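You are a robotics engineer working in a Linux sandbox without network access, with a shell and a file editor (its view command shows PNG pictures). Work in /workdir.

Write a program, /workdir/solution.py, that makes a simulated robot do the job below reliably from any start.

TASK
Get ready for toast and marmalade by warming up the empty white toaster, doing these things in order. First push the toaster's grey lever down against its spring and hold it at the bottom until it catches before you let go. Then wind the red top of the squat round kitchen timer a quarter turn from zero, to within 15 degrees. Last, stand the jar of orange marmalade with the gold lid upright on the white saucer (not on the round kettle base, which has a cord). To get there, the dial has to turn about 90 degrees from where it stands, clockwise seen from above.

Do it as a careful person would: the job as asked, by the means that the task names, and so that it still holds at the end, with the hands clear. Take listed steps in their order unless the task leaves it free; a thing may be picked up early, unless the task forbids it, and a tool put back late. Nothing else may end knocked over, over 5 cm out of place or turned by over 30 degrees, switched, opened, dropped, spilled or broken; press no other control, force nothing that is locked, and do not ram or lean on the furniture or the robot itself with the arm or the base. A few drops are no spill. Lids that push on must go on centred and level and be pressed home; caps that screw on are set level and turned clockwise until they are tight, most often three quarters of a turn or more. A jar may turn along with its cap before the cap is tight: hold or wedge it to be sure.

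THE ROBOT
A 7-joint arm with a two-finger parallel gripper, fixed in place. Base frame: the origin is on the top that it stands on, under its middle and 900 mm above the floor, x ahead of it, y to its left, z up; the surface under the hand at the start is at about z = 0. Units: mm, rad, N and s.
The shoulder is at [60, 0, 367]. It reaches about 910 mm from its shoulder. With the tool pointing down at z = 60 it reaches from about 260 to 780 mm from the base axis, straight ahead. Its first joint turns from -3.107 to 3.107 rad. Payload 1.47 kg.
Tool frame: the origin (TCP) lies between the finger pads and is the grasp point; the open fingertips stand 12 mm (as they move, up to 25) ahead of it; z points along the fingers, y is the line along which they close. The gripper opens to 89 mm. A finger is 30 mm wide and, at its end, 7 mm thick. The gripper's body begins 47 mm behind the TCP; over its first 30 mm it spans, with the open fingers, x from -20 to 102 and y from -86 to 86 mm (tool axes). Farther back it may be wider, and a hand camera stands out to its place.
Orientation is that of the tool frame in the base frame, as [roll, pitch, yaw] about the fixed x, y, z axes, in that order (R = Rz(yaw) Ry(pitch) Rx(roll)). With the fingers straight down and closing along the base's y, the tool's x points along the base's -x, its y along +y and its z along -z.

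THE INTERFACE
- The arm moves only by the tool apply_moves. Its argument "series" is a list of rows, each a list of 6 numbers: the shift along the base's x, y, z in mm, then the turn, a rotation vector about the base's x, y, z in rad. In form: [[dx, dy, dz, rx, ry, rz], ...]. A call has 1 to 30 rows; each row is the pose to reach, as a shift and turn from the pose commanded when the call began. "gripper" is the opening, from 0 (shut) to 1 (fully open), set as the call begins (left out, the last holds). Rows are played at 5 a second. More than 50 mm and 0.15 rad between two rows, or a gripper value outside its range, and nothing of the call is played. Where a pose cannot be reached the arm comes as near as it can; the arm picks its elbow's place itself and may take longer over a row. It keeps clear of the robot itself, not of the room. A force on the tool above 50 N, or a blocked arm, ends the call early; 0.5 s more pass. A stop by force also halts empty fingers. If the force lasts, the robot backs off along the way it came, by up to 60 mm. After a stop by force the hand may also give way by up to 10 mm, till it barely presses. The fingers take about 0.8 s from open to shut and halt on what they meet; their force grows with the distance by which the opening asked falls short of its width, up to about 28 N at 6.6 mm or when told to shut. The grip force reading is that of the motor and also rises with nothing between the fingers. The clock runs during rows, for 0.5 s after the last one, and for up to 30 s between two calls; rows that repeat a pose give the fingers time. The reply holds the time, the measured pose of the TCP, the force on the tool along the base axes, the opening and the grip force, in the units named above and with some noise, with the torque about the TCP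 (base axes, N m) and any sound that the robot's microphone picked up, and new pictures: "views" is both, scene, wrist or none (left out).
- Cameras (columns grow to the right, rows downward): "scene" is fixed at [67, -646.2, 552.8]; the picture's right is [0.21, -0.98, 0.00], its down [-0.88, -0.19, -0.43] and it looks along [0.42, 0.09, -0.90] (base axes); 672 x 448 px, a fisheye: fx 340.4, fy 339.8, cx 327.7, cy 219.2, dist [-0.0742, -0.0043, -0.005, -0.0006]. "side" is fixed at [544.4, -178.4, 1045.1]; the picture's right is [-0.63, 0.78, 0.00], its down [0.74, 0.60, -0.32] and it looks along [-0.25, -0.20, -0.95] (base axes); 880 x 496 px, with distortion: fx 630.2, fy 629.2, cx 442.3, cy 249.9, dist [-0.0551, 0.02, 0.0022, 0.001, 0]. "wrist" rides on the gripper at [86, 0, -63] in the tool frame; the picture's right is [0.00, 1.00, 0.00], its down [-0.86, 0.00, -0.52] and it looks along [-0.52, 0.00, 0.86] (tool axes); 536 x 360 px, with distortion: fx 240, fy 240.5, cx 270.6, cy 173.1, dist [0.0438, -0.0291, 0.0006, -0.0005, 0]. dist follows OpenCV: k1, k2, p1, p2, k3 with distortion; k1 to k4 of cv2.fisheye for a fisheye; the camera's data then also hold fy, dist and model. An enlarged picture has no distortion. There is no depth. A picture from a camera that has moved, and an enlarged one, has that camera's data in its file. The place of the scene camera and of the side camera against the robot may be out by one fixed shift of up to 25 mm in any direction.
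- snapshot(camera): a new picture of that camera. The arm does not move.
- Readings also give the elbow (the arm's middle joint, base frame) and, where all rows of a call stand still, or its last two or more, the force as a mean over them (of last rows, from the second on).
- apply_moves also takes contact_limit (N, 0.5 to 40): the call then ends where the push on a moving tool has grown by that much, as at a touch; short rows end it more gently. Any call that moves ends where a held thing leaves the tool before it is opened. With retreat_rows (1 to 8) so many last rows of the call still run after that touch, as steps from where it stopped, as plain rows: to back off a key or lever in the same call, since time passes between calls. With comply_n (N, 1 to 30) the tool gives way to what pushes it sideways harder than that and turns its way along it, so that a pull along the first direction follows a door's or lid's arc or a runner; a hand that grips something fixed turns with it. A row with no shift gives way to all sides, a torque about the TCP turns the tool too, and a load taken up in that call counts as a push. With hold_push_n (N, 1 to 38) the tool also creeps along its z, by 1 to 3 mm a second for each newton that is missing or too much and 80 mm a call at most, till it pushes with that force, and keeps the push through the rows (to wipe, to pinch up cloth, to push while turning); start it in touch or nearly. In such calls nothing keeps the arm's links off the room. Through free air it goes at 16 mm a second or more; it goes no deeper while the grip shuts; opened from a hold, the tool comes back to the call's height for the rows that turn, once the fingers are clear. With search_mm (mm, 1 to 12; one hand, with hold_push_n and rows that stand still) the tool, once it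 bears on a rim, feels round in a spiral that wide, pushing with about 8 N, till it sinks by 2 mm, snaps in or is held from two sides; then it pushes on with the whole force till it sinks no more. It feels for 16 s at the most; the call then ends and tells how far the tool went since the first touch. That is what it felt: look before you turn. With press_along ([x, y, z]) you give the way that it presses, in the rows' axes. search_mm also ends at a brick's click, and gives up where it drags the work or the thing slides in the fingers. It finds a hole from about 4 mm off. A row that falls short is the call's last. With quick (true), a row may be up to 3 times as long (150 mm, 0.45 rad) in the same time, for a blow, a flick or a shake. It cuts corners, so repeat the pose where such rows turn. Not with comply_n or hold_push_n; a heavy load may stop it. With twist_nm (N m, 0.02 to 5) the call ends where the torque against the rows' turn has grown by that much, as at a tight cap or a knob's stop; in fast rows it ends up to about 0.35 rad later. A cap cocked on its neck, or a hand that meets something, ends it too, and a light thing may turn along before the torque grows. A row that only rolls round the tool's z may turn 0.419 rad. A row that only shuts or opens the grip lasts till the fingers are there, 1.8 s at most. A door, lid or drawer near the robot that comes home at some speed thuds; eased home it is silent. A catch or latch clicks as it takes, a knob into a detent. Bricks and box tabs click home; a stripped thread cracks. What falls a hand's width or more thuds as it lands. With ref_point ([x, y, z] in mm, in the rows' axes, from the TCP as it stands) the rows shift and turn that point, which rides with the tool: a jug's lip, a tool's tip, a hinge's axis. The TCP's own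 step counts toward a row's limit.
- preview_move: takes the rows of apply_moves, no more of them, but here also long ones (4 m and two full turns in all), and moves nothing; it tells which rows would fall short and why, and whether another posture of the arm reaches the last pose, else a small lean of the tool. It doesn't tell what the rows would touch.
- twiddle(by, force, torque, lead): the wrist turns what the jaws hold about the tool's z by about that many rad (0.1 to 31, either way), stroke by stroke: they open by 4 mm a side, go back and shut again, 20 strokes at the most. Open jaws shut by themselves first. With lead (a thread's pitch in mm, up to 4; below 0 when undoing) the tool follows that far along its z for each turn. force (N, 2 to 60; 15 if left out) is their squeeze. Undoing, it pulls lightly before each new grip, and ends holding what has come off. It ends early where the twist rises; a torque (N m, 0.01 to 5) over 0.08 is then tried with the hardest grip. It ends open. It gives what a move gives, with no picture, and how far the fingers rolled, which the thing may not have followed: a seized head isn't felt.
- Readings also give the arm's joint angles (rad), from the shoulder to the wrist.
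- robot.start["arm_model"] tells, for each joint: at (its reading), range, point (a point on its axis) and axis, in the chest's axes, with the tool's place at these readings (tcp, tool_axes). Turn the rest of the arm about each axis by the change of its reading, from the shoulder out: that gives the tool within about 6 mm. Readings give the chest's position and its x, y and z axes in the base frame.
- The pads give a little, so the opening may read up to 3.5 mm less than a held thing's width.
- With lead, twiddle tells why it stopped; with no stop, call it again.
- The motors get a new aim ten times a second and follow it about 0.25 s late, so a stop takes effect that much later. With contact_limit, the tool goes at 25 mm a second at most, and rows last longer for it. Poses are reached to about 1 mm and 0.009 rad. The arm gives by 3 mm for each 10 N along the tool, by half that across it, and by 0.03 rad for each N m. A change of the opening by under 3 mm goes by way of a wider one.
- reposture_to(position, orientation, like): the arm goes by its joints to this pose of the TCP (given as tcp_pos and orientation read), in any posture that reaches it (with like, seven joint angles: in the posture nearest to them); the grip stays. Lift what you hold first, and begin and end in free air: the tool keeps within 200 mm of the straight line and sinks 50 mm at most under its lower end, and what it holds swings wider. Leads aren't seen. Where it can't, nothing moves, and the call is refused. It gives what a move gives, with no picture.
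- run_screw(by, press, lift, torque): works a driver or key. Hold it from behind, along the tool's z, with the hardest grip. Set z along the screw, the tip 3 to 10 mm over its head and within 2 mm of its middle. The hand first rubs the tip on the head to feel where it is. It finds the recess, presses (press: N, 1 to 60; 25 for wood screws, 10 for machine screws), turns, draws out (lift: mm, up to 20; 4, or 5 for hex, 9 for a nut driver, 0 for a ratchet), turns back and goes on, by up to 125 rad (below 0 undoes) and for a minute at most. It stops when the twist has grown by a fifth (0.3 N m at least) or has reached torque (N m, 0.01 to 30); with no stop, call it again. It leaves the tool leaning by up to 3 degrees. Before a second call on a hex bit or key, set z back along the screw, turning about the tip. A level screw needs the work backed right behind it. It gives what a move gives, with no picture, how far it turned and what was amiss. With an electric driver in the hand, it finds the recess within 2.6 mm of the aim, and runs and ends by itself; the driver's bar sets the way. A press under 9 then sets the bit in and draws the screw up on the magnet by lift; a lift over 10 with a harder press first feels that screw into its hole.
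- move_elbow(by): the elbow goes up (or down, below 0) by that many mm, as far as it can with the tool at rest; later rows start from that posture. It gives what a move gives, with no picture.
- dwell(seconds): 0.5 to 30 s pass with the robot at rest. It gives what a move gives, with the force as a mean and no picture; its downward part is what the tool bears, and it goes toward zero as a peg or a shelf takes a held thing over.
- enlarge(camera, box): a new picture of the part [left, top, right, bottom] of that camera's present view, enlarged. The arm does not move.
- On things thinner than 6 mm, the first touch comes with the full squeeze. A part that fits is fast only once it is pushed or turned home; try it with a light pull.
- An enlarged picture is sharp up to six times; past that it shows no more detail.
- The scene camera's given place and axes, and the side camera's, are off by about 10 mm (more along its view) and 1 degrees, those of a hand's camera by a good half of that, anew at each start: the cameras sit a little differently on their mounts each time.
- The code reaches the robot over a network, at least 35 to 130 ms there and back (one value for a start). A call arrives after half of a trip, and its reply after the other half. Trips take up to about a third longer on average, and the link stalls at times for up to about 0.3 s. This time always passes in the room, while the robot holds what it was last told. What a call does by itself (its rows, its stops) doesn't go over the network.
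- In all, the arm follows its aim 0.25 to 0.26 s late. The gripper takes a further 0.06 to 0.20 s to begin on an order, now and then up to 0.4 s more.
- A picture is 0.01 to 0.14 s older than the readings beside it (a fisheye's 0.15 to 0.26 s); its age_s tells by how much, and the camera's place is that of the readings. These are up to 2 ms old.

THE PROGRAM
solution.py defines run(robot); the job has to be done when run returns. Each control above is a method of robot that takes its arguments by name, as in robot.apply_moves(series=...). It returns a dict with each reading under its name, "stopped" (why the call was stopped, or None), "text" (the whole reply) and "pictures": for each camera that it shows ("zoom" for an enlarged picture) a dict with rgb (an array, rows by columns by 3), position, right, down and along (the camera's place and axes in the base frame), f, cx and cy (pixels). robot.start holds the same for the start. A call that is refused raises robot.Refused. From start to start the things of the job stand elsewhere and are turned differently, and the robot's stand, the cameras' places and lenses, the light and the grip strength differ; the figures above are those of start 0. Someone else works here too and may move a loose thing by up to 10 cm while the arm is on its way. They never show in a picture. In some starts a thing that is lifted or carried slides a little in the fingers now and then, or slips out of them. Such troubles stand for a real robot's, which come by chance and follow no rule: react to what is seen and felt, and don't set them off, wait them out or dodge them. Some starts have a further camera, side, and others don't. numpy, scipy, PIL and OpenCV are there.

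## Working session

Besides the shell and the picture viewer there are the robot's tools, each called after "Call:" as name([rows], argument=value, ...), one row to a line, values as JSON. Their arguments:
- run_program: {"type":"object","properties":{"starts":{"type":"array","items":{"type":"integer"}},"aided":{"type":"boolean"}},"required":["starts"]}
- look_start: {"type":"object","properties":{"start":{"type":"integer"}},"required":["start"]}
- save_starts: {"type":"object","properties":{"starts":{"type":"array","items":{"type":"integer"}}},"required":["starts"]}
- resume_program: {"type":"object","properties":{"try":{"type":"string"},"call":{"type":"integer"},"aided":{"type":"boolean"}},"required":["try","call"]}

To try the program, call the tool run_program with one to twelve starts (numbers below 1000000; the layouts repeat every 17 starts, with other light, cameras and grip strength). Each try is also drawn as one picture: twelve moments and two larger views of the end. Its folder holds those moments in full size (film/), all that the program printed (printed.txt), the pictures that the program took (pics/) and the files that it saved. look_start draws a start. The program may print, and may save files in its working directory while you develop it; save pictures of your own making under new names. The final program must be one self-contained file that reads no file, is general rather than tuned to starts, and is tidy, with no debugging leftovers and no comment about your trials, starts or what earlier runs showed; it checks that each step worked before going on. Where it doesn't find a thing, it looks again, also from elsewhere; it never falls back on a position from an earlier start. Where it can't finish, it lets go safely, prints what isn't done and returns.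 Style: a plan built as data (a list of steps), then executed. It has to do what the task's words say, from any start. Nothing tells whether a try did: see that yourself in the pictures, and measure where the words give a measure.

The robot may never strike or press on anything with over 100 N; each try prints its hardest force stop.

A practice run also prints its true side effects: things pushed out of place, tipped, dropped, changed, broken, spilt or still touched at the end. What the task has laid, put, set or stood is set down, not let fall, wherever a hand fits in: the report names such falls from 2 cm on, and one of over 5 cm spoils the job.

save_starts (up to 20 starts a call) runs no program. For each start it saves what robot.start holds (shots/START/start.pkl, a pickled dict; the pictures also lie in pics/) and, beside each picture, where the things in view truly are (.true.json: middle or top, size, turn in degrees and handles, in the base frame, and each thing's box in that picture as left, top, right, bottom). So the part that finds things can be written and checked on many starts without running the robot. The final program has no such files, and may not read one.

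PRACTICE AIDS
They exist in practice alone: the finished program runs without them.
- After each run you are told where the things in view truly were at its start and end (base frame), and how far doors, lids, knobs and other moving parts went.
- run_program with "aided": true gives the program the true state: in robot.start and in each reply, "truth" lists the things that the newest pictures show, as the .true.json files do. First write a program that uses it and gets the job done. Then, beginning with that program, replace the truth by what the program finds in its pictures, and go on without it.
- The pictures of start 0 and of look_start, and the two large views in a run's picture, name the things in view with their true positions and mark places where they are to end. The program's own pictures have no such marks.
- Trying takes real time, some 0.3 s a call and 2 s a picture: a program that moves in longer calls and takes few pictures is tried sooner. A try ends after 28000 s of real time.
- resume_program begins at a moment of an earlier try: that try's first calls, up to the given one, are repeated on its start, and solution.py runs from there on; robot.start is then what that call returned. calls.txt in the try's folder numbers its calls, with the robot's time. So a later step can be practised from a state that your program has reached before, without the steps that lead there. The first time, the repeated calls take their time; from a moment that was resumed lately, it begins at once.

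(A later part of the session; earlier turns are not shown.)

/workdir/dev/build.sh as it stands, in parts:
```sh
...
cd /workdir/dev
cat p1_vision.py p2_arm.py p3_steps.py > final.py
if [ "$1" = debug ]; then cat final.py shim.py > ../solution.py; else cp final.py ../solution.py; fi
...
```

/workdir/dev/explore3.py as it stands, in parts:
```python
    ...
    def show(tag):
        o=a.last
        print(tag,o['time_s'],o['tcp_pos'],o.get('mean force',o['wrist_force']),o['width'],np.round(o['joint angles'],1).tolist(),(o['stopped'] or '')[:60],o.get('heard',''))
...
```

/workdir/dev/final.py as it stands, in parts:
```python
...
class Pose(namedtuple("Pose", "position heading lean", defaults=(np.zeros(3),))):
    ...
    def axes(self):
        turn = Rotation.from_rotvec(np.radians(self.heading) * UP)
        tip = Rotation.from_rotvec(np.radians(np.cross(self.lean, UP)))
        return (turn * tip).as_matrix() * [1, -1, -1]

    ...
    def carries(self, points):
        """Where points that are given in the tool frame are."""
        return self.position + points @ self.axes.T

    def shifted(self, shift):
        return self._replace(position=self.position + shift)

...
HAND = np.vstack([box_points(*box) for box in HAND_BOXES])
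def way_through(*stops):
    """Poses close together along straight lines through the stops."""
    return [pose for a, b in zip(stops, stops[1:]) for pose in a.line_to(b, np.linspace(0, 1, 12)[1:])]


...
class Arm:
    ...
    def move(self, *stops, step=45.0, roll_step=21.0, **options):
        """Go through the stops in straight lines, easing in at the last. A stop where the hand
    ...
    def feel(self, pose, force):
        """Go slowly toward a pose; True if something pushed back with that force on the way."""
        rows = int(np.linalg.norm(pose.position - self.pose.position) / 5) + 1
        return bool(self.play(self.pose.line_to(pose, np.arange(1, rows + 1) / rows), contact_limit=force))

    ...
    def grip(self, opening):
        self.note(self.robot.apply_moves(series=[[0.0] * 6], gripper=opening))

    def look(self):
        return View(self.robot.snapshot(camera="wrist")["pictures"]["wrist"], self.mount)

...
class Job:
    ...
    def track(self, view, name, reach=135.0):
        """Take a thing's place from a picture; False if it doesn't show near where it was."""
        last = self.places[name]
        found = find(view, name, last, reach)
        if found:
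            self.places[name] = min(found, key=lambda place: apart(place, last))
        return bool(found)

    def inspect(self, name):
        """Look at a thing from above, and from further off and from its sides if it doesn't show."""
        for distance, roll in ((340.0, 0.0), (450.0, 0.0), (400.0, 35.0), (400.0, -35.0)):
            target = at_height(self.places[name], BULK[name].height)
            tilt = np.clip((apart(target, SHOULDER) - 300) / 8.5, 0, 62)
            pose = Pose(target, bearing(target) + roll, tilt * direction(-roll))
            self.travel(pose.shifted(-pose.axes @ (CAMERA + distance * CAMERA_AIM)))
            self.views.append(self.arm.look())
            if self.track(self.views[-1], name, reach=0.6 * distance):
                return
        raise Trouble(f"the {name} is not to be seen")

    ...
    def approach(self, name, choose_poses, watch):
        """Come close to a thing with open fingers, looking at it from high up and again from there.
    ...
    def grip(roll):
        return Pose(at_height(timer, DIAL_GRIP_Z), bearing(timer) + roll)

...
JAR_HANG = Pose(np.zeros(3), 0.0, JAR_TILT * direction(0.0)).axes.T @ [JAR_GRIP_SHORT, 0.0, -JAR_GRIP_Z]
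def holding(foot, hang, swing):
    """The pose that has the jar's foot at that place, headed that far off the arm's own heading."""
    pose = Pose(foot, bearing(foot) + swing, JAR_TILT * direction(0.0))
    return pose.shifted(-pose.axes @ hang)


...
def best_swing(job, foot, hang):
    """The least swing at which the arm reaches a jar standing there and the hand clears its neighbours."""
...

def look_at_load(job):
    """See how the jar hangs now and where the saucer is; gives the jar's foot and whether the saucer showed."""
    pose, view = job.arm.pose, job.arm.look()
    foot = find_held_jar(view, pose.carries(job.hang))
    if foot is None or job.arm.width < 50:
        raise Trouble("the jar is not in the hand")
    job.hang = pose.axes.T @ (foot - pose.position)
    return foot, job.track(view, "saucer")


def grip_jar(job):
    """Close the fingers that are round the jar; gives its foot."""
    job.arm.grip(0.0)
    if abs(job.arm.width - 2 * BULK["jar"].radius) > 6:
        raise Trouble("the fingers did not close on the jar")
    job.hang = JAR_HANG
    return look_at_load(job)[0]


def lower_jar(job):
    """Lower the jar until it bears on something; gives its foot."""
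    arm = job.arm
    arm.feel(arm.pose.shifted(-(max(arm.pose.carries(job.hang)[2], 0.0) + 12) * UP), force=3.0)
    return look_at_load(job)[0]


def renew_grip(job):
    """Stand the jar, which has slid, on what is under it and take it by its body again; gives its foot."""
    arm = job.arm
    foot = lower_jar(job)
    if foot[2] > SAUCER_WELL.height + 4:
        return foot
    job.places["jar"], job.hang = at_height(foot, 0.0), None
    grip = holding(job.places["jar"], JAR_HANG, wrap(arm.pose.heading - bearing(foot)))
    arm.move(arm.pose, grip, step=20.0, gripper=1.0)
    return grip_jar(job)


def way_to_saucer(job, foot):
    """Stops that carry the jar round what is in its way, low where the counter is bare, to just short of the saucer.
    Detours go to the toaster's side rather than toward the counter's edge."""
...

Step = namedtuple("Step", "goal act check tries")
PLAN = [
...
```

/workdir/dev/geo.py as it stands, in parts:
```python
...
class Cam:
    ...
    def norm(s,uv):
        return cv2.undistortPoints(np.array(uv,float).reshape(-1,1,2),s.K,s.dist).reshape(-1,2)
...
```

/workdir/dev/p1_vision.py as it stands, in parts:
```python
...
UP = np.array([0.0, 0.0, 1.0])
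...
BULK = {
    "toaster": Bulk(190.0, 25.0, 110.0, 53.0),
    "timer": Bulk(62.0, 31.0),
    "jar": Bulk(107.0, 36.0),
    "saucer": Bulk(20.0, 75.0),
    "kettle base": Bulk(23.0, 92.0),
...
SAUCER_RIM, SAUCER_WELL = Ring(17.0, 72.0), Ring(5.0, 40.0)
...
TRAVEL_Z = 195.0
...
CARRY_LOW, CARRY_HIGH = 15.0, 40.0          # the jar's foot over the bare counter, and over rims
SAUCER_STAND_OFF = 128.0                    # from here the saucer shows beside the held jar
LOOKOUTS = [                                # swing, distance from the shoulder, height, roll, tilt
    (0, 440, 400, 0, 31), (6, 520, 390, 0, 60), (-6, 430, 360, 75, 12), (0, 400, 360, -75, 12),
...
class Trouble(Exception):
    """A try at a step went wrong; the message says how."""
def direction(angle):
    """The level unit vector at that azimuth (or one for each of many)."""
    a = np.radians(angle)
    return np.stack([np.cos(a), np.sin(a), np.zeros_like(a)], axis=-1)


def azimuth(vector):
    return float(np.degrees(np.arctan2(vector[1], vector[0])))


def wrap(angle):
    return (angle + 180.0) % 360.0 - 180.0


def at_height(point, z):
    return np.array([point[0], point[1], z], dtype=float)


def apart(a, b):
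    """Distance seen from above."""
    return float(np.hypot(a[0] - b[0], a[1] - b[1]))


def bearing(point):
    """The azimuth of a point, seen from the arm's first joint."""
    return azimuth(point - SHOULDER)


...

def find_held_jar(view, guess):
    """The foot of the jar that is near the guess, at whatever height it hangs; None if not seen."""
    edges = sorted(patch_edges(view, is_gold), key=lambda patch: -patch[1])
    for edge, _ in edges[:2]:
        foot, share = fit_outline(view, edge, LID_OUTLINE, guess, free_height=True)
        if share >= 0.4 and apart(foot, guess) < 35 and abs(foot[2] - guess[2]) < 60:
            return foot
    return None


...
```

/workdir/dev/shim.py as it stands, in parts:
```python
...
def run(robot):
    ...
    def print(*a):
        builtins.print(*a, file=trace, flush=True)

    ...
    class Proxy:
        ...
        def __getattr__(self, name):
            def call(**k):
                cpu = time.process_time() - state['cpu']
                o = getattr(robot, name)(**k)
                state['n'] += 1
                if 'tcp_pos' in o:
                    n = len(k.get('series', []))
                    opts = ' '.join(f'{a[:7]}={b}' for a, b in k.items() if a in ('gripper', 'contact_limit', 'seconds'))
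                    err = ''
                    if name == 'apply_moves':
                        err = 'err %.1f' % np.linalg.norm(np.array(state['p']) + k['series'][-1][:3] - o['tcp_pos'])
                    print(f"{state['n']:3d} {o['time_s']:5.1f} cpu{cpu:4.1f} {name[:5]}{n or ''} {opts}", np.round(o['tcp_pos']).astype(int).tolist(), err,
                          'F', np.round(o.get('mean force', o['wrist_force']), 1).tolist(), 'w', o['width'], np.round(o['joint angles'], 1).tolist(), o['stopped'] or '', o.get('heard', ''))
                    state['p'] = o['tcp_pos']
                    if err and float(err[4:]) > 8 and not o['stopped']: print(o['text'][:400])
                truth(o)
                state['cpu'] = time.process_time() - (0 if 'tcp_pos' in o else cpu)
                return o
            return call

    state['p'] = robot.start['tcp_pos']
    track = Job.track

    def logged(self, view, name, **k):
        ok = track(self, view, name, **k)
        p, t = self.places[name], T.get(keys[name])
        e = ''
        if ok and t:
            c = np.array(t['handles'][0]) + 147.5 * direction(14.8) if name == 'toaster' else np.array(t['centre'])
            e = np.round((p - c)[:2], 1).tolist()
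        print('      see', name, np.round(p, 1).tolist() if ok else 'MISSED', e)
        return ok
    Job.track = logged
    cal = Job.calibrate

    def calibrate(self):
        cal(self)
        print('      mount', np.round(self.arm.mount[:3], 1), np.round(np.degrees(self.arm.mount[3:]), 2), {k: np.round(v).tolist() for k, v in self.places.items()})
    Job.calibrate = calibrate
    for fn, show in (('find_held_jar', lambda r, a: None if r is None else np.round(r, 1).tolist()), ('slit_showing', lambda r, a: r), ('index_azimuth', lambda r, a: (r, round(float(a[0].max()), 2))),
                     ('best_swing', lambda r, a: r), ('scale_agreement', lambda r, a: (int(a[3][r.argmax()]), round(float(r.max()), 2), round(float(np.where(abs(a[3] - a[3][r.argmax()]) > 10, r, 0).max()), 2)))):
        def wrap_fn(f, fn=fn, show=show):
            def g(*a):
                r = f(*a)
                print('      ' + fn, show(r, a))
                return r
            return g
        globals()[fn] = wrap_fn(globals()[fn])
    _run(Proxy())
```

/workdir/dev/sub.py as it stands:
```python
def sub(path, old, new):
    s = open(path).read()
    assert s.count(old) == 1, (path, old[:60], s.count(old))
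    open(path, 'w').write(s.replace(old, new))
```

```bash
cd /workdir/dev && python3 - <<'E'
from sub import sub
s = open('p3_steps.py').read()
a, b = s.index('def look_at_load(job)'), s.index('Step = namedtuple')
s = s[:a] + '''def look_at_load(job):
    """See how the jar hangs now and where the saucer is; gives the jar's foot and whether the saucer showed."""
    pose, view = job.arm.pose, job.arm.look()
    foot = find_jar_near(view, pose.carries(job.hang))
    if foot is None or job.arm.width < 50:
        raise Trouble("the jar is not in the hand")
    job.hang = pose.axes.T @ (foot - pose.position)
    return foot, job.track(view, "saucer")


def grip_jar(job):
    job.arm.grip(0.0)
    if abs(job.arm.width - 2 * BULK["jar"].radius) > 6:
        raise Trouble("the fingers did not close on the jar")
    job.hang = JAR_HANG


def lower_jar(job):
    """Lower the jar until it bears on something; gives its foot."""
    arm = job.arm
    arm.feel(arm.pose.shifted(-(max(arm.pose.carries(job.hang)[2], 0.0) + 12) * UP), force=3.0)
    return look_at_load(job)[0]


def set_jar_down(job):
    """Stand the jar where it is or, if that is on a rim, on the way back to where it stood; gives its foot."""
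    foot = lower_jar(job)
    for _ in range(3):
        if foot[2] > STANDING_Z:
            lifted = job.arm.pose.shifted(25 * UP)
            job.arm.move(lifted, lifted.shifted(60 * direction(azimuth(job.places["jar"] - foot))))
            foot = lower_jar(job)
    return foot


def renew_grip(job):
    """Stand the jar, which has slid, and take it by its body again."""
    print("The jar has slid in the fingers; taking a new grip.")
    arm = job.arm
    foot = at_height(set_jar_down(job), 0.0)
    job.places["jar"], job.hang = foot, None
    arm.move(arm.pose, holding(foot, JAR_HANG, wrap(arm.pose.heading - bearing(foot))), step=20.0, gripper=1.0)
    grip_jar(job)


def short_of_saucer(job, foot, distance):
    """The pose that has the jar at carrying height, that far from the saucer's middle on the foot's side."""
    saucer = job.places["saucer"]
    place = at_height(saucer, CARRY_HIGH) + distance * direction(azimuth(foot - saucer))
    return holding(place, job.hang, best_swing(job, saucer, job.hang))


def way_to_saucer(job, foot):
    """Stops that lift the jar and carry it round what is in its way, low where the counter is bare, to just
    short of the saucer. Detours go to the toaster's side rather than toward the counter's edge."""
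    start, saucer = job.arm.pose, job.places["saucer"]
    end = short_of_saucer(job, foot, 0.0)
    swings = wrap(end.heading - bearing(saucer)), wrap(start.heading - bearing(foot))
    along = direction(azimuth(saucer - foot))
    inward = np.cross(UP, along)
    inward *= np.sign(inward @ (job.places["toaster"] - foot))
    girth = BULK["jar"].radius * direction(np.arange(0.0, 360.0, 30.0))
    body = np.vstack([HAND, job.hang + girth @ start.axes])
    abreast = foot + along * np.clip(along @ (job.places["timer"] - foot), 0, apart(foot, saucer))

    def stops(height, detour):
        corners = [foot, abreast + detour * inward] if detour else [foot]
        if apart(corners[-1], saucer) > NEAR_SAUCER:
            back = direction(azimuth(corners[-1] - saucer))
            corners += [saucer + (BESIDE_SAUCER + 30) * back, saucer + BESIDE_SAUCER * back]
        heights = [height] * (len(corners) - 1) + [CARRY_HIGH]
        return [holding(at_height(corner, z), job.hang, np.interp(apart(corner, saucer), [0, apart(foot, saucer)], swings))
                for corner, z in zip(corners, heights)]

    def cost(choice):
        height, detour = choice
        crowding = job.crowding(way_through(*stops(*choice), end), body, skip=["jar", "saucer"])
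        return 20 * crowding + max(detour, -5 * detour) + 2 * height

    choices = product((CARRY_LOW, CARRY_HIGH), (0, -20, 20, 40, 60, 80, 110, 140, 180))
    return stops(*min(choices, key=cost))


def carry_jar(job):
    """Bring the jar over the saucer's middle leg by leg, with a look at both before each.
    The legs over the rim are short, so that a jar that slips cannot be dragged far against the saucer."""
    for _ in range(16):
        foot, saucer_shows = look_at_load(job)
        left = apart(foot, job.places["saucer"])
        if left < 8 or (left < 12 and foot[2] < STANDING_Z):
            return
        if left > OVER_RIM + 30 and np.linalg.norm(job.hang - JAR_HANG) > 15:
            renew_grip(job)
        elif left > NEAR_SAUCER or foot[2] < CARRY_HIGH - 8:
            job.arm.move(*way_to_saucer(job, foot), step=35.0)
        elif left < OVER_RIM + 15:
            job.arm.move(short_of_saucer(job, foot, 0.0), step=35.0)
        elif saucer_shows:
            job.arm.move(short_of_saucer(job, foot, OVER_RIM), step=35.0)
        else:
            let_go(job)
            job.inspect("saucer")
            raise Trouble("the saucer is not where it was")
    raise Trouble("the jar does not get to the saucer")


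def move_jar(job):
    job.arm.move(job.approach("jar", jar_poses, watch=["timer", "saucer"]), step=28.0)
    grip_jar(job)
    carry_jar(job)
    if lower_jar(job)[2] > STANDING_Z:
        raise Trouble("the jar does not come down in the saucer's well")
    release(job)


def check_jar(job):
    view = job.arm.look()
    if not job.track(view, "saucer"):
        view = job.inspect("saucer")
    foot = find_jar_near(view, job.places["jar"])
    if foot is None or abs(foot[2] - SAUCER_WELL.height) > 12 or apart(foot, job.places["saucer"]) > 15:
        raise Trouble("the jar does not stand in the middle of the saucer")


# ---------------------------------------------------------------- the plan

def release(job):
    """Open the fingers where they are and draw the hand up and back."""
    arm = job.arm
    if job.hang is not None:
        job.places["jar"], job.hang = at_height(arm.pose.carries(job.hang), 0.0), None
    rise, ahead = max(0.0, TRAVEL_Z - arm.pose.position[2]), at_height(arm.pose.axes[:, 2], 0.0)
    clear = arm.pose.shifted(rise * (UP - 0.35 * ahead))
    if 20 < arm.width < 80:
        arm.move(arm.pose, clear, gripper=1.0)
    elif rise > 10:
        arm.move(clear)


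def let_go(job):
    """After any trouble: set down what is held and get the hand clear."""
    holds_jar = job.hang is not None and job.arm.width > 50
    for action in [set_jar_down, release] if holds_jar else [release]:
        try:
            action(job)
        except (Trouble, job.arm.robot.Refused) as trouble:
            print(f"While letting go: {trouble}")


''' + s[b:]
open('p3_steps.py', 'w').write(s)
sub('p1_vision.py', 'def find_held_jar(view, guess):\n    """The foot of the jar that is near the guess, at whatever height it hangs; None if not seen."""', 'def find_jar_near(view, guess):\n    """The foot of the jar that is near the guess, at whatever height it stands or hangs; None if not seen."""')
sub('p1_vision.py', 'SAUCER_STAND_OFF = 128.0                    # from here the saucer shows beside the held jar\n',
 '''STANDING_Z = 11.0                           # a foot that bears higher than this is on a rim
NEAR_SAUCER, BESIDE_SAUCER = 173.0, 128.0   # from the saucer's middle: here it shows beyond the held jar
OVER_RIM = 72.0
''')
sub('p2_arm.py', '''        """Look at a thing from above, and from further off and from its sides if it doesn't show."""''', '''        """Look at a thing from above, then from further off and from its sides; gives the view that shows it."""''')
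sub('p2_arm.py', '''reach=0.6 * distance):
                return
''', '''reach=0.6 * distance):
                return self.views[-1]
''')
s = open('shim.py').read().replace('find_held_jar', 'find_jar_near').replace("                    if err and float(err[4:]) > 8 and not o['stopped']: print(o['text'][:400])\n", "")
s = s.replace("    state['p'] = robot.start['tcp_pos']\n", "    state['p'] = robot.start['tcp_pos']\n    import os\n    print('      cwd', os.getcwd(), list(robot.start['pictures']))\n")
s = s.replace("                     ('best_swing', lambda r, a: r), ", "                     ")
open('shim.py', 'w').write(s)
E
./build.sh debug; python3 -m pyflakes final.py 2>/dev/null; grep -n "SAUCER_STAND_OFF\|find_held" final.py
```

```text
1157 ../solution.py
```

Call:
run_program(starts=[1037,2058,3061,40123,51234,62345,173456,284567,395678,506789,717890,928901], aided=true)

```text
start 1037: the program ran to its end; ended at 84 s after 64 calls; force stops 0; side effects: none; picture: runs/011_start1037/film.png
truly, at the start (base frame, mm): toaster lever middle [666.0, -393.0, 120.0], slid to -0.0 (shut 0.0, open 58.0); dial middle [279.0, -235.0, 48.0], turned to 0.0 degrees (shut 0.0, open 355.0); orange marmalade jar middle [283.0, -456.0, 52.0], turned -156.0 degrees; saucer middle [562.0, -588.0, 10.0], turned 45.0 degrees; lid middle [283.0, -455.0, 100.0], turned -156.0 degrees
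truly, at the end (base frame, mm): toaster lever middle [666.0, -393.0, 62.0], slid to 57.7 (shut 0.0, open 58.0); dial middle [278.0, -235.0, 48.0], turned to 91.1 degrees (shut 0.0, open 355.0); orange marmalade jar middle [563.0, -589.0, 57.0], turned -137.0 degrees; saucer middle [562.0, -588.0, 10.0], turned 45.0 degrees; lid middle [563.0, -589.0, 105.0], turned -137.0 degrees; browning dial middle [572.0, -387.0, 52.0], turned to 0.0 degrees (shut 0.0, open 270.0); toaster middle [707.0, -382.0, 89.0], turned -75.0 degrees; kettle base middle [469.0, -358.0, 12.0], turned -83.0 degrees; toaster cord middle [815.0, -291.0, 161.0]; kettle cord middle [653.0, -166.0, 96.0]
truly, parts that move: toaster lever slides from 0 (shut) to 58 (open) mm: -0 at the start, -0 to 58 on the way, 57.7 at the end; dial turns from 0 (shut) to 355 (open) degrees: 0 at the start, 0 to 93.4 on the way, 91.1 at the end; browning dial turns from 0 (shut) to 270 (open) degrees: 0 at the start, 0 to 0 on the way, 0 at the end; toaster cancel button slides from 0 (shut) to 4 (open) mm: -0 at the start, -0 to -0 on the way, -0 at the end

start 2058: the program ran to its end; ended at 81 s after 64 calls; force stops 0; side effects: none; picture: runs/011_start2058/film.png
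truly, at the start (base frame, mm): toaster lever middle [737.0, -463.0, 120.0], slid to -0.0 (shut 0.0, open 58.0); dial middle [269.0, -317.0, 48.0], turned to 0.0 degrees (shut 0.0, open 355.0); orange marmalade jar middle [317.0, -500.0, 52.0], turned 52.0 degrees; saucer middle [573.0, -672.0, 10.0], turned -45.0 degrees; drink bottle cap middle [419.0, -97.0, 195.0], turned -93.0 degrees; lid middle [318.0, -500.0, 100.0], turned 52.0 degrees; kitchen timer middle [269.0, -317.0, 17.0], turned -64.0 degrees; drink bottle middle [419.0, -97.0, 102.0], turned -93.0 degrees; cloves jar lid middle [542.0, -58.0, 130.0], turned -53.0 degrees
truly, at the end (base frame, mm): toaster lever middle [737.0, -464.0, 62.0], slid to 57.7 (shut 0.0, open 58.0); dial middle [271.0, -318.0, 48.0], turned to 88.7 degrees (shut 0.0, open 355.0); orange marmalade jar middle [573.0, -672.0, 57.0], turned 58.0 degrees; saucer middle [573.0, -672.0, 10.0], turned -45.0 degrees; lid middle [573.0, -672.0, 105.0], turned 58.0 degrees; toaster cancel button middle [661.0, -517.0, 52.0], slid to -0.0 (shut 0.0, open 4.0); browning dial middle [642.0, -458.0, 52.0], turned to 0.0 degrees (shut 0.0, open 270.0); kettle base middle [540.0, -429.0, 12.0], turned -83.0 degrees; toaster middle [778.0, -453.0, 89.0], turned -75.0 degrees; toaster cord middle [886.0, -362.0, 161.0]
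truly, parts that move: toaster lever slides from 0 (shut) to 58 (open) mm: -0 at the start, -0 to 58 on the way, 57.7 at the end; dial turns from 0 (shut) to 355 (open) degrees: 0 at the start, 0 to 90.8 on the way, 88.7 at the end; browning dial turns from 0 (shut) to 270 (open) degrees: 0 at the start, 0 to 0 on the way, 0 at the end; toaster cancel button slides from 0 (shut) to 4 (open) mm: -0 at the start, -0 to -0 on the way, -0 at the end

start 3061: the program ran to its end; ended at 84 s after 66 calls; force stops 0; side effects: none; picture: runs/011_start3061/film.png
truly, at the start (base frame, mm): toaster lever middle [737.0, -463.0, 120.0], slid to -0.0 (shut 0.0, open 58.0); dial middle [270.0, -317.0, 48.0], turned to 0.0 degrees (shut 0.0, open 355.0); orange marmalade jar middle [317.0, -500.0, 52.0], turned 52.0 degrees; saucer middle [573.0, -672.0, 10.0], turned -45.0 degrees; lid middle [318.0, -500.0, 100.0], turned 52.0 degrees
truly, at the end (base frame, mm): toaster lever middle [737.0, -463.0, 62.0], slid to 57.7 (shut 0.0, open 58.0); dial middle [268.0, -318.0, 48.0], turned to 90.9 degrees (shut 0.0, open 355.0); orange marmalade jar middle [572.0, -672.0, 57.0], turned 61.0 degrees; saucer middle [573.0, -672.0, 10.0], turned -45.0 degrees; lid middle [572.0, -672.0, 105.0], turned 61.0 degrees; toaster cancel button middle [661.0, -517.0, 52.0], slid to -0.0 (shut 0.0, open 4.0); browning dial middle [643.0, -458.0, 52.0], turned to 0.0 degrees (shut 0.0, open 270.0); kettle base middle [540.0, -429.0, 12.0], turned -83.0 degrees; toaster middle [778.0, -452.0, 89.0], turned -75.0 degrees; toaster cord middle [886.0, -361.0, 161.0]
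truly, parts that move: toaster lever slides from 0 (shut) to 58 (open) mm: -0 at the start, -0 to 58 on the way, 57.7 at the end; dial turns from 0 (shut) to 355 (open) degrees: 0 at the start, 0 to 93.2 on the way, 90.9 at the end; browning dial turns from 0 (shut) to 270 (open) degrees: 0 at the start, 0 to 0 on the way, 0 at the end; toaster cancel button slides from 0 (shut) to 4 (open) mm: -0 at the start, -0 to -0 on the way, -0 at the end

start 40123: the program ran to its end; ended at 78 s after 65 calls; force stops 0; side effects: none; picture: runs/011_start40123/film.png
truly, at the start (base frame, mm): toaster lever middle [702.0, -428.0, 120.0], slid to -0.0 (shut 0.0, open 58.0); dial middle [130.0, -318.0, 48.0], turned to 0.0 degrees (shut 0.0, open 355.0); orange marmalade jar middle [376.0, -536.0, 52.0], turned -133.0 degrees; saucer middle [538.0, -636.0, 10.0], turned -45.0 degrees; lid middle [376.0, -536.0, 100.0], turned -133.0 degrees; kitchen timer middle [130.0, -319.0, 18.0], turned 94.0 degrees; drink bottle cap middle [384.0, -61.0, 195.0], turned -93.0 degrees
truly, at the end (base frame, mm): toaster lever middle [702.0, -428.0, 62.0], slid to 57.7 (shut 0.0, open 58.0); dial middle [130.0, -318.0, 48.0], turned to 90.5 degrees (shut 0.0, open 355.0); orange marmalade jar middle [537.0, -636.0, 57.0], turned -127.0 degrees; saucer middle [538.0, -636.0, 10.0], turned -45.0 degrees; lid middle [537.0, -636.0, 105.0], turned -127.0 degrees; toaster cancel button middle [626.0, -481.0, 52.0], slid to -0.0 (shut 0.0, open 4.0); browning dial middle [607.0, -422.0, 52.0], turned to 0.0 degrees (shut 0.0, open 270.0); kettle base middle [504.0, -394.0, 12.0], turned -83.0 degrees; toaster middle [742.0, -417.0, 89.0], turned -75.0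 degrees; toaster cord middle [851.0, -326.0, 161.0]
truly, parts that move: toaster lever slides from 0 (shut) to 58 (open) mm: -0 at the start, -0 to 58 on the way, 57.7 at the end; dial turns from 0 (shut) to 355 (open) degrees: 0 at the start, 0 to 92.5 on the way, 90.5 at the end; browning dial turns from 0 (shut) to 270 (open) degrees: 0 at the start, 0 to 0 on the way, 0 at the end; toaster cancel button slides from 0 (shut) to 4 (open) mm: -0 at the start, -0 to -0 on the way, -0 at the end

start 51234: the program ran to its end; ended at 83 s after 64 calls; force stops 0; side effects: none; picture: runs/011_start51234/film.png
truly, at the start (base frame, mm): toaster lever middle [702.0, -428.0, 120.0], slid to -0.0 (shut 0.0, open 58.0); dial middle [243.0, -390.0, 48.0], turned to 0.0 degrees (shut 0.0, open 355.0); orange marmalade jar middle [331.0, -505.0, 52.0], turned 68.0 degrees; saucer middle [538.0, -636.0, 10.0], turned -45.0 degrees; drink bottle cap middle [384.0, -61.0, 195.0], turned -93.0 degrees; kettle plug middle [766.0, -163.0, 358.0], turned -45.0 degrees; thyme jar lid middle [542.0, -69.0, 130.0], turned -53.0 degrees; cloves jar lid middle [507.0, -23.0, 130.0], turned -53.0 degrees; chilli jar lid middle [472.0, 23.0, 130.0], turned -53.0 degrees; mustard powder box middle [467.0, 153.0, 254.0], turned -73.0 degrees; oregano jar lid middle [523.0, -84.0, 78.0], turned -53.0 degrees; drink bottle middle [384.0, -61.0, 102.0], turned -93.0 degrees; toaster plug middle [809.0, -207.0, 358.0], turned -45.0 degrees; thyme jar middle [570.0, -48.0, 106.0], turned -53.0 degrees; cumin jar lid middle [488.0, -37.0, 78.0], turned -53.0 degrees; cloves jar middle [535.0, -2.0, 106.0], turned -53.0 degrees
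truly, at the end (base frame, mm): toaster lever middle [702.0, -428.0, 62.0], slid to 57.7 (shut 0.0, open 58.0); dial middle [245.0, -392.0, 48.0], turned to 88.6 degrees (shut 0.0, open 355.0); orange marmalade jar middle [536.0, -636.0, 57.0], turned 77.0 degrees; saucer middle [538.0, -636.0, 10.0], turned -45.0 degrees; lid middle [536.0, -636.0, 105.0], turned 77.0 degrees; toaster cancel button middle [626.0, -481.0, 52.0], slid to -0.0 (shut 0.0, open 4.0); browning dial middle [607.0, -422.0, 52.0], turned to 0.0 degrees (shut 0.0, open 270.0); kettle base middle [504.0, -394.0, 12.0], turned -83.0 degrees; toaster middle [742.0, -417.0, 89.0], turned -75.0 degrees; kitchen timer middle [245.0, -392.0, 17.0], turned -3.0 degrees; toaster cord middle [851.0, -326.0, 161.0]
truly, parts that move: toaster lever slides from 0 (shut) to 58 (open) mm: -0 at the start, -0 to 58 on the way, 57.7 at the end; dial turns from 0 (shut) to 355 (open) degrees: 0 at the start, 0 to 90.9 on the way, 88.6 at the end; browning dial turns from 0 (shut) to 270 (open) degrees: 0 at the start, 0 to 0 on the way, 0 at the end; toaster cancel button slides from 0 (shut) to 4 (open) mm: -0 at the start, -0 to -0 on the way, -0 at the end

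start 62345: the program ran to its end; ended at 81 s after 64 calls; force stops 0; side effects: none; picture: runs/011_start62345/film.png
truly, at the start (base frame, mm): toaster lever middle [666.0, -393.0, 120.0], slid to -0.0 (shut 0.0, open 58.0); dial middle [226.0, -251.0, 48.0], turned to 0.0 degrees (shut 0.0, open 355.0); orange marmalade jar middle [368.0, -523.0, 52.0], turned -45.0 degrees; saucer middle [542.0, -616.0, 10.0], turned -41.0 degrees; kitchen timer middle [226.0, -251.0, 17.0], turned -69.0 degrees; lid middle [368.0, -523.0, 100.0], turned -45.0 degrees
truly, at the end (base frame, mm): toaster lever middle [666.0, -393.0, 62.0], slid to 57.7 (shut 0.0, open 58.0); dial middle [226.0, -251.0, 48.0], turned to 90.5 degrees (shut 0.0, open 355.0); orange marmalade jar middle [543.0, -616.0, 57.0], turned -37.0 degrees; saucer middle [542.0, -616.0, 10.0], turned -41.0 degrees; lid middle [542.0, -616.0, 105.0], turned -37.0 degrees; browning dial middle [572.0, -387.0, 52.0], turned to 0.0 degrees (shut 0.0, open 270.0); toaster middle [707.0, -382.0, 89.0], turned -75.0 degrees; kettle base middle [469.0, -359.0, 12.0], turned -83.0 degrees; toaster cord middle [815.0, -291.0, 161.0]
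truly, parts that move: toaster lever slides from 0 (shut) to 58 (open) mm: -0 at the start, -0 to 57.9 on the way, 57.7 at the end; dial turns from 0 (shut) to 355 (open) degrees: 0 at the start, 0 to 92.7 on the way, 90.5 at the end; browning dial turns from 0 (shut) to 270 (open) degrees: 0 at the start, 0 to 0 on the way, 0 at the end; toaster cancel button slides from 0 (shut) to 4 (open) mm: -0 at the start, -0 to -0 on the way, -0 at the end; grill door turns from 0 (shut) to 88 (open) degrees: -0 at the start, -0 to -0 on the way, -0 at the end

start 173456: the program ran to its end; ended at 79 s after 64 calls; force stops 0; side effects: none; picture: runs/011_start173456/film.png
truly, at the start (base frame, mm): toaster lever middle [702.0, -428.0, 120.0], slid to -0.0 (shut 0.0, open 58.0); dial middle [317.0, -501.0, 48.0], turned to 0.0 degrees (shut 0.0, open 355.0); orange marmalade jar middle [404.0, -580.0, 52.0], turned -142.0 degrees; saucer middle [538.0, -636.0, 10.0], turned -45.0 degrees
truly, at the end (base frame, mm): toaster lever middle [702.0, -428.0, 62.0], slid to 57.7 (shut 0.0, open 58.0); dial middle [316.0, -500.0, 48.0], turned to 90.7 degrees (shut 0.0, open 355.0); orange marmalade jar middle [535.0, -637.0, 57.0], turned -135.0 degrees; saucer middle [538.0, -636.0, 10.0], turned -45.0 degrees; lid middle [535.0, -637.0, 105.0], turned -135.0 degrees; toaster cancel button middle [626.0, -481.0, 52.0], slid to -0.0 (shut 0.0, open 4.0); browning dial middle [607.0, -422.0, 52.0], turned to 0.0 degrees (shut 0.0, open 270.0); kettle base middle [504.0, -394.0, 12.0], turned -83.0 degrees; kitchen timer middle [316.0, -500.0, 18.0], turned -127.0 degrees; toaster middle [742.0, -417.0, 89.0], turned -75.0 degrees; toaster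 cord middle [851.0, -326.0, 161.0]
truly, parts that move: toaster lever slides from 0 (shut) to 58 (open) mm: -0 at the start, -0 to 58 on the way, 57.7 at the end; dial turns from 0 (shut) to 355 (open) degrees: 0 at the start, 0 to 92.6 on the way, 90.7 at the end; browning dial turns from 0 (shut) to 270 (open) degrees: 0 at the start, 0 to 0 on the way, 0 at the end; toaster cancel button slides from 0 (shut) to 4 (open) mm: -0 at the start, -0 to -0 on the way, -0 at the end

start 284567: the program ran to its end; ended at 78 s after 64 calls; force stops 0; side effects: none; picture: runs/011_start284567/film.png
truly, at the start (base frame, mm): toaster lever middle [702.0, -428.0, 120.0], slid to -0.0 (shut 0.0, open 58.0); dial middle [263.0, -259.0, 48.0], turned to 0.0 degrees (shut 0.0, open 355.0); orange marmalade jar middle [393.0, -579.0, 52.0], turned -63.0 degrees; saucer middle [538.0, -636.0, 10.0], turned -45.0 degrees; drink bottle cap middle [384.0, -61.0, 195.0], turned -93.0 degrees; drink bottle middle [384.0, -61.0, 102.0], turned -93.0 degrees; kitchen timer middle [263.0, -259.0, 17.0], turned 108.0 degrees; cloves jar lid middle [507.0, -23.0, 130.0], turned -53.0 degrees; thyme jar lid middle [542.0, -69.0, 130.0], turned -53.0 degrees; chilli jar lid middle [472.0, 23.0, 130.0], turned -53.0 degrees; cumin jar lid middle [488.0, -37.0, 78.0], turned -53.0 degrees; oregano jar lid middle [523.0, -84.0, 78.0], turned -53.0 degrees; paprika jar lid middle [453.0, 9.0, 78.0], turned -53.0 degrees; garlic jar lid middle [353.0, 89.0, 114.0], turned -47.0 degrees; cloves jar middle [535.0, -2.0, 106.0], turned -53.0 degrees; thyme jar middle [570.0, -48.0, 106.0], turned -53.0 degrees
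truly, at the end (base frame, mm): toaster lever middle [702.0, -428.0, 62.0], slid to 57.7 (shut 0.0, open 58.0); dial middle [263.0, -259.0, 48.0], turned to 90.8 degrees (shut 0.0, open 355.0); orange marmalade jar middle [535.0, -636.0, 57.0], turned -56.0 degrees; saucer middle [538.0, -636.0, 10.0], turned -45.0 degrees; lid middle [535.0, -636.0, 105.0], turned -56.0 degrees; toaster cancel button middle [626.0, -481.0, 52.0], slid to -0.0 (shut 0.0, open 4.0); browning dial middle [607.0, -422.0, 52.0], turned to 0.0 degrees (shut 0.0, open 270.0); kettle base middle [504.0, -394.0, 12.0], turned -83.0 degrees; toaster middle [742.0, -417.0, 89.0], turned -75.0 degrees; toaster cord middle [851.0, -326.0, 161.0]
truly, parts that move: toaster lever slides from 0 (shut) to 58 (open) mm: -0 at the start, -0 to 58 on the way, 57.7 at the end; dial turns from 0 (shut) to 355 (open) degrees: 0 at the start, 0 to 92.9 on the way, 90.8 at the end; browning dial turns from 0 (shut) to 270 (open) degrees: 0 at the start, 0 to 0 on the way, 0 at the end; toaster cancel button slides from 0 (shut) to 4 (open) mm: -0 at the start, -0 to -0 on the way, -0 at the end

start 395678: the program ran to its end; ended at 86 s after 72 calls; force stops 0; side effects: none; picture: runs/011_start395678/film.png
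truly, at the start (base frame, mm): toaster lever middle [701.0, -428.0, 120.0], slid to -0.0 (shut 0.0, open 58.0); dial middle [130.0, -318.0, 48.0], turned to 0.0 degrees (shut 0.0, open 355.0); orange marmalade jar middle [376.0, -536.0, 52.0], turned -133.0 degrees; saucer middle [537.0, -636.0, 10.0], turned -45.0 degrees; drink bottle cap middle [384.0, -62.0, 195.0], turned -93.0 degrees; lid middle [376.0, -536.0, 100.0], turned -133.0 degrees; drink bottle middle [384.0, -62.0, 102.0], turned -93.0 degrees; kitchen timer middle [130.0, -319.0, 18.0], turned 94.0 degrees
truly, at the end (base frame, mm): toaster lever middle [702.0, -428.0, 62.0], slid to 57.7 (shut 0.0, open 58.0); dial middle [130.0, -318.0, 48.0], turned to 88.9 degrees (shut 0.0, open 355.0); orange marmalade jar middle [536.0, -634.0, 57.0], turned -115.0 degrees; saucer middle [537.0, -636.0, 10.0], turned -45.0 degrees; lid middle [536.0, -634.0, 105.0], turned -115.0 degrees; toaster cancel button middle [626.0, -482.0, 52.0], slid to -0.0 (shut 0.0, open 4.0); browning dial middle [607.0, -422.0, 52.0], turned to 0.0 degrees (shut 0.0, open 270.0); kettle base middle [504.0, -394.0, 12.0], turned -83.0 degrees; toaster middle [742.0, -417.0, 89.0], turned -75.0 degrees; toaster cord middle [850.0, -326.0, 161.0]
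truly, parts that move: toaster lever slides from 0 (shut) to 58 (open) mm: -0 at the start, -0 to 57.9 on the way, 57.7 at the end; dial turns from 0 (shut) to 355 (open) degrees: 0 at the start, 0 to 91.6 on the way, 88.9 at the end; browning dial turns from 0 (shut) to 270 (open) degrees: 0 at the start, 0 to 0 on the way, 0 at the end; toaster cancel button slides from 0 (shut) to 4 (open) mm: -0 at the start, -0 to -0 on the way, -0 at the end
The jar has slid in the fingers; taking a new grip.

start 506789: the program ran to its end; ended at 83 s after 64 calls; force stops 0; side effects: none; picture: runs/011_start506789/film.png
truly, at the start (base frame, mm): toaster lever middle [702.0, -428.0, 120.0], slid to -0.0 (shut 0.0, open 58.0); dial middle [289.0, -287.0, 48.0], turned to 0.0 degrees (shut 0.0, open 355.0); orange marmalade jar middle [396.0, -600.0, 52.0], turned 132.0 degrees; saucer middle [538.0, -636.0, 10.0], turned -45.0 degrees; drink bottle cap middle [384.0, -61.0, 195.0], turned -93.0 degrees; mustard powder box middle [467.0, 153.0, 254.0], turned -73.0 degrees; cloves jar lid middle [507.0, -23.0, 130.0], turned -53.0 degrees; chilli jar lid middle [472.0, 23.0, 130.0], turned -53.0 degrees; thyme jar lid middle [542.0, -69.0, 130.0], turned -53.0 degrees; pestle middle [418.0, 222.0, 271.0], turned -75.0 degrees; cloves jar middle [535.0, -2.0, 106.0], turned -53.0 degrees; chilli jar middle [500.0, 44.0, 106.0], turned -53.0 degrees; kettle plug middle [766.0, -163.0, 358.0], turned -45.0 degrees; mortar middle [410.0, 252.0, 243.0], turned -45.0 degrees; garlic jar lid middle [353.0, 89.0, 114.0], turned -47.0 degrees; cumin jar lid middle [488.0, -37.0, 78.0], turned -53.0 degrees
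truly, at the end (base frame, mm): toaster lever middle [702.0, -428.0, 62.0], slid to 57.7 (shut 0.0, open 58.0); dial middle [287.0, -290.0, 48.0], turned to 86.2 degrees (shut 0.0, open 355.0); orange marmalade jar middle [537.0, -637.0, 57.0], turned 141.0 degrees; saucer middle [538.0, -636.0, 10.0], turned -45.0 degrees; lid middle [537.0, -637.0, 105.0], turned 141.0 degrees; toaster cancel button middle [626.0, -481.0, 52.0], slid to -0.0 (shut 0.0, open 4.0); browning dial middle [607.0, -422.0, 52.0], turned to 0.0 degrees (shut 0.0, open 270.0); kettle base middle [504.0, -394.0, 12.0], turned -83.0 degrees; toaster middle [742.0, -417.0, 89.0], turned -75.0 degrees; kitchen timer middle [287.0, -290.0, 17.0], turned -83.0 degrees; toaster cord middle [851.0, -326.0, 161.0]
truly, parts that move: toaster lever slides from 0 (shut) to 58 (open) mm: -0 at the start, -0 to 57.9 on the way, 57.7 at the end; dial turns from 0 (shut) to 355 (open) degrees: 0 at the start, 0 to 88.1 on the way, 86.2 at the end; browning dial turns from 0 (shut) to 270 (open) degrees: 0 at the start, 0 to 0 on the way, 0 at the end; toaster cancel button slides from 0 (shut) to 4 (open) mm: -0 at the start, -0 to -0 on the way, -0 at the end

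start 717890: the program ran to its end; ended at 82 s after 65 calls; force stops 0; side effects: none; picture: runs/011_start717890/film.png
truly, at the start (base frame, mm): toaster lever middle [702.0, -428.0, 120.0], slid to -0.0 (shut 0.0, open 58.0); dial middle [238.0, -378.0, 48.0], turned to 0.0 degrees (shut 0.0, open 355.0); orange marmalade jar middle [346.0, -526.0, 52.0], turned 54.0 degrees; saucer middle [538.0, -636.0, 10.0], turned -45.0 degrees; lid middle [346.0, -525.0, 100.0], turned 54.0 degrees
truly, at the end (base frame, mm): toaster lever middle [702.0, -428.0, 62.0], slid to 57.7 (shut 0.0, open 58.0); dial middle [241.0, -379.0, 48.0], turned to 89.1 degrees (shut 0.0, open 355.0); orange marmalade jar middle [535.0, -637.0, 57.0], turned 62.0 degrees; saucer middle [538.0, -636.0, 10.0], turned -45.0 degrees; lid middle [535.0, -637.0, 105.0], turned 62.0 degrees; toaster cancel button middle [626.0, -481.0, 52.0], slid to -0.0 (shut 0.0, open 4.0); browning dial middle [607.0, -422.0, 52.0], turned to 0.0 degrees (shut 0.0, open 270.0); kettle base middle [504.0, -394.0, 12.0], turned -83.0 degrees; toaster middle [742.0, -417.0, 89.0], turned -75.0 degrees; kitchen timer middle [241.0, -379.0, 17.0], turned 179.0 degrees; toaster cord middle [851.0, -326.0, 161.0]
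truly, parts that move: toaster lever slides from 0 (shut) to 58 (open) mm: -0 at the start, -0 to 57.9 on the way, 57.7 at the end; dial turns from 0 (shut) to 355 (open) degrees: 0 at the start, 0 to 91.4 on the way, 89.1 at the end; browning dial turns from 0 (shut) to 270 (open) degrees: 0 at the start, 0 to 0 on the way, 0 at the end; toaster cancel button slides from 0 (shut) to 4 (open) mm: -0 at the start, -0 to -0 on the way, -0 at the end

start 928901: the program ran to its end; ended at 81 s after 64 calls; force stops 0; side effects: none; picture: runs/011_start928901/film.png
truly, at the start (base frame, mm): toaster lever middle [702.0, -428.0, 120.0], slid to -0.0 (shut 0.0, open 58.0); dial middle [263.0, -259.0, 48.0], turned to 0.0 degrees (shut 0.0, open 355.0); orange marmalade jar middle [393.0, -579.0, 52.0], turned -63.0 degrees; saucer middle [538.0, -636.0, 10.0], turned -45.0 degrees; drink bottle cap middle [384.0, -61.0, 195.0], turned -93.0 degrees; drink bottle middle [384.0, -61.0, 102.0], turned -93.0 degrees; kitchen timer middle [263.0, -259.0, 17.0], turned 108.0 degrees; thyme jar lid middle [542.0, -69.0, 130.0], turned -53.0 degrees; cloves jar lid middle [507.0, -23.0, 130.0], turned -53.0 degrees; chilli jar lid middle [472.0, 23.0, 130.0], turned -53.0 degrees; oregano jar lid middle [523.0, -84.0, 78.0], turned -53.0 degrees; cumin jar lid middle [488.0, -37.0, 78.0], turned -53.0 degrees; paprika jar lid middle [453.0, 9.0, 78.0], turned -53.0 degrees; garlic jar lid middle [353.0, 89.0, 114.0], turned -47.0 degrees; thyme jar middle [570.0, -48.0, 106.0], turned -53.0 degrees; cloves jar middle [535.0, -2.0, 106.0], turned -53.0 degrees
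truly, at the end (base frame, mm): toaster lever middle [702.0, -428.0, 62.0], slid to 57.7 (shut 0.0, open 58.0); dial middle [263.0, -259.0, 48.0], turned to 91.2 degrees (shut 0.0, open 355.0); orange marmalade jar middle [537.0, -637.0, 57.0], turned -56.0 degrees; saucer middle [538.0, -636.0, 10.0], turned -45.0 degrees; lid middle [537.0, -637.0, 105.0], turned -56.0 degrees; toaster cancel button middle [626.0, -481.0, 52.0], slid to -0.0 (shut 0.0, open 4.0); browning dial middle [607.0, -422.0, 52.0], turned to 0.0 degrees (shut 0.0, open 270.0); kettle base middle [504.0, -394.0, 12.0], turned -83.0 degrees; toaster middle [742.0, -417.0, 89.0], turned -75.0 degrees; toaster cord middle [851.0, -326.0, 161.0]
truly, parts that move: toaster lever slides from 0 (shut) to 58 (open) mm: -0 at the start, -0 to 57.9 on the way, 57.7 at the end; dial turns from 0 (shut) to 355 (open) degrees: 0 at the start, 0 to 93.1 on the way, 91.2 at the end; browning dial turns from 0 (shut) to 270 (open) degrees: 0 at the start, 0 to 0 on the way, 0 at the end; toaster cancel button slides from 0 (shut) to 4 (open) mm: -0 at the start, -0 to -0 on the way, -0 at the end
```

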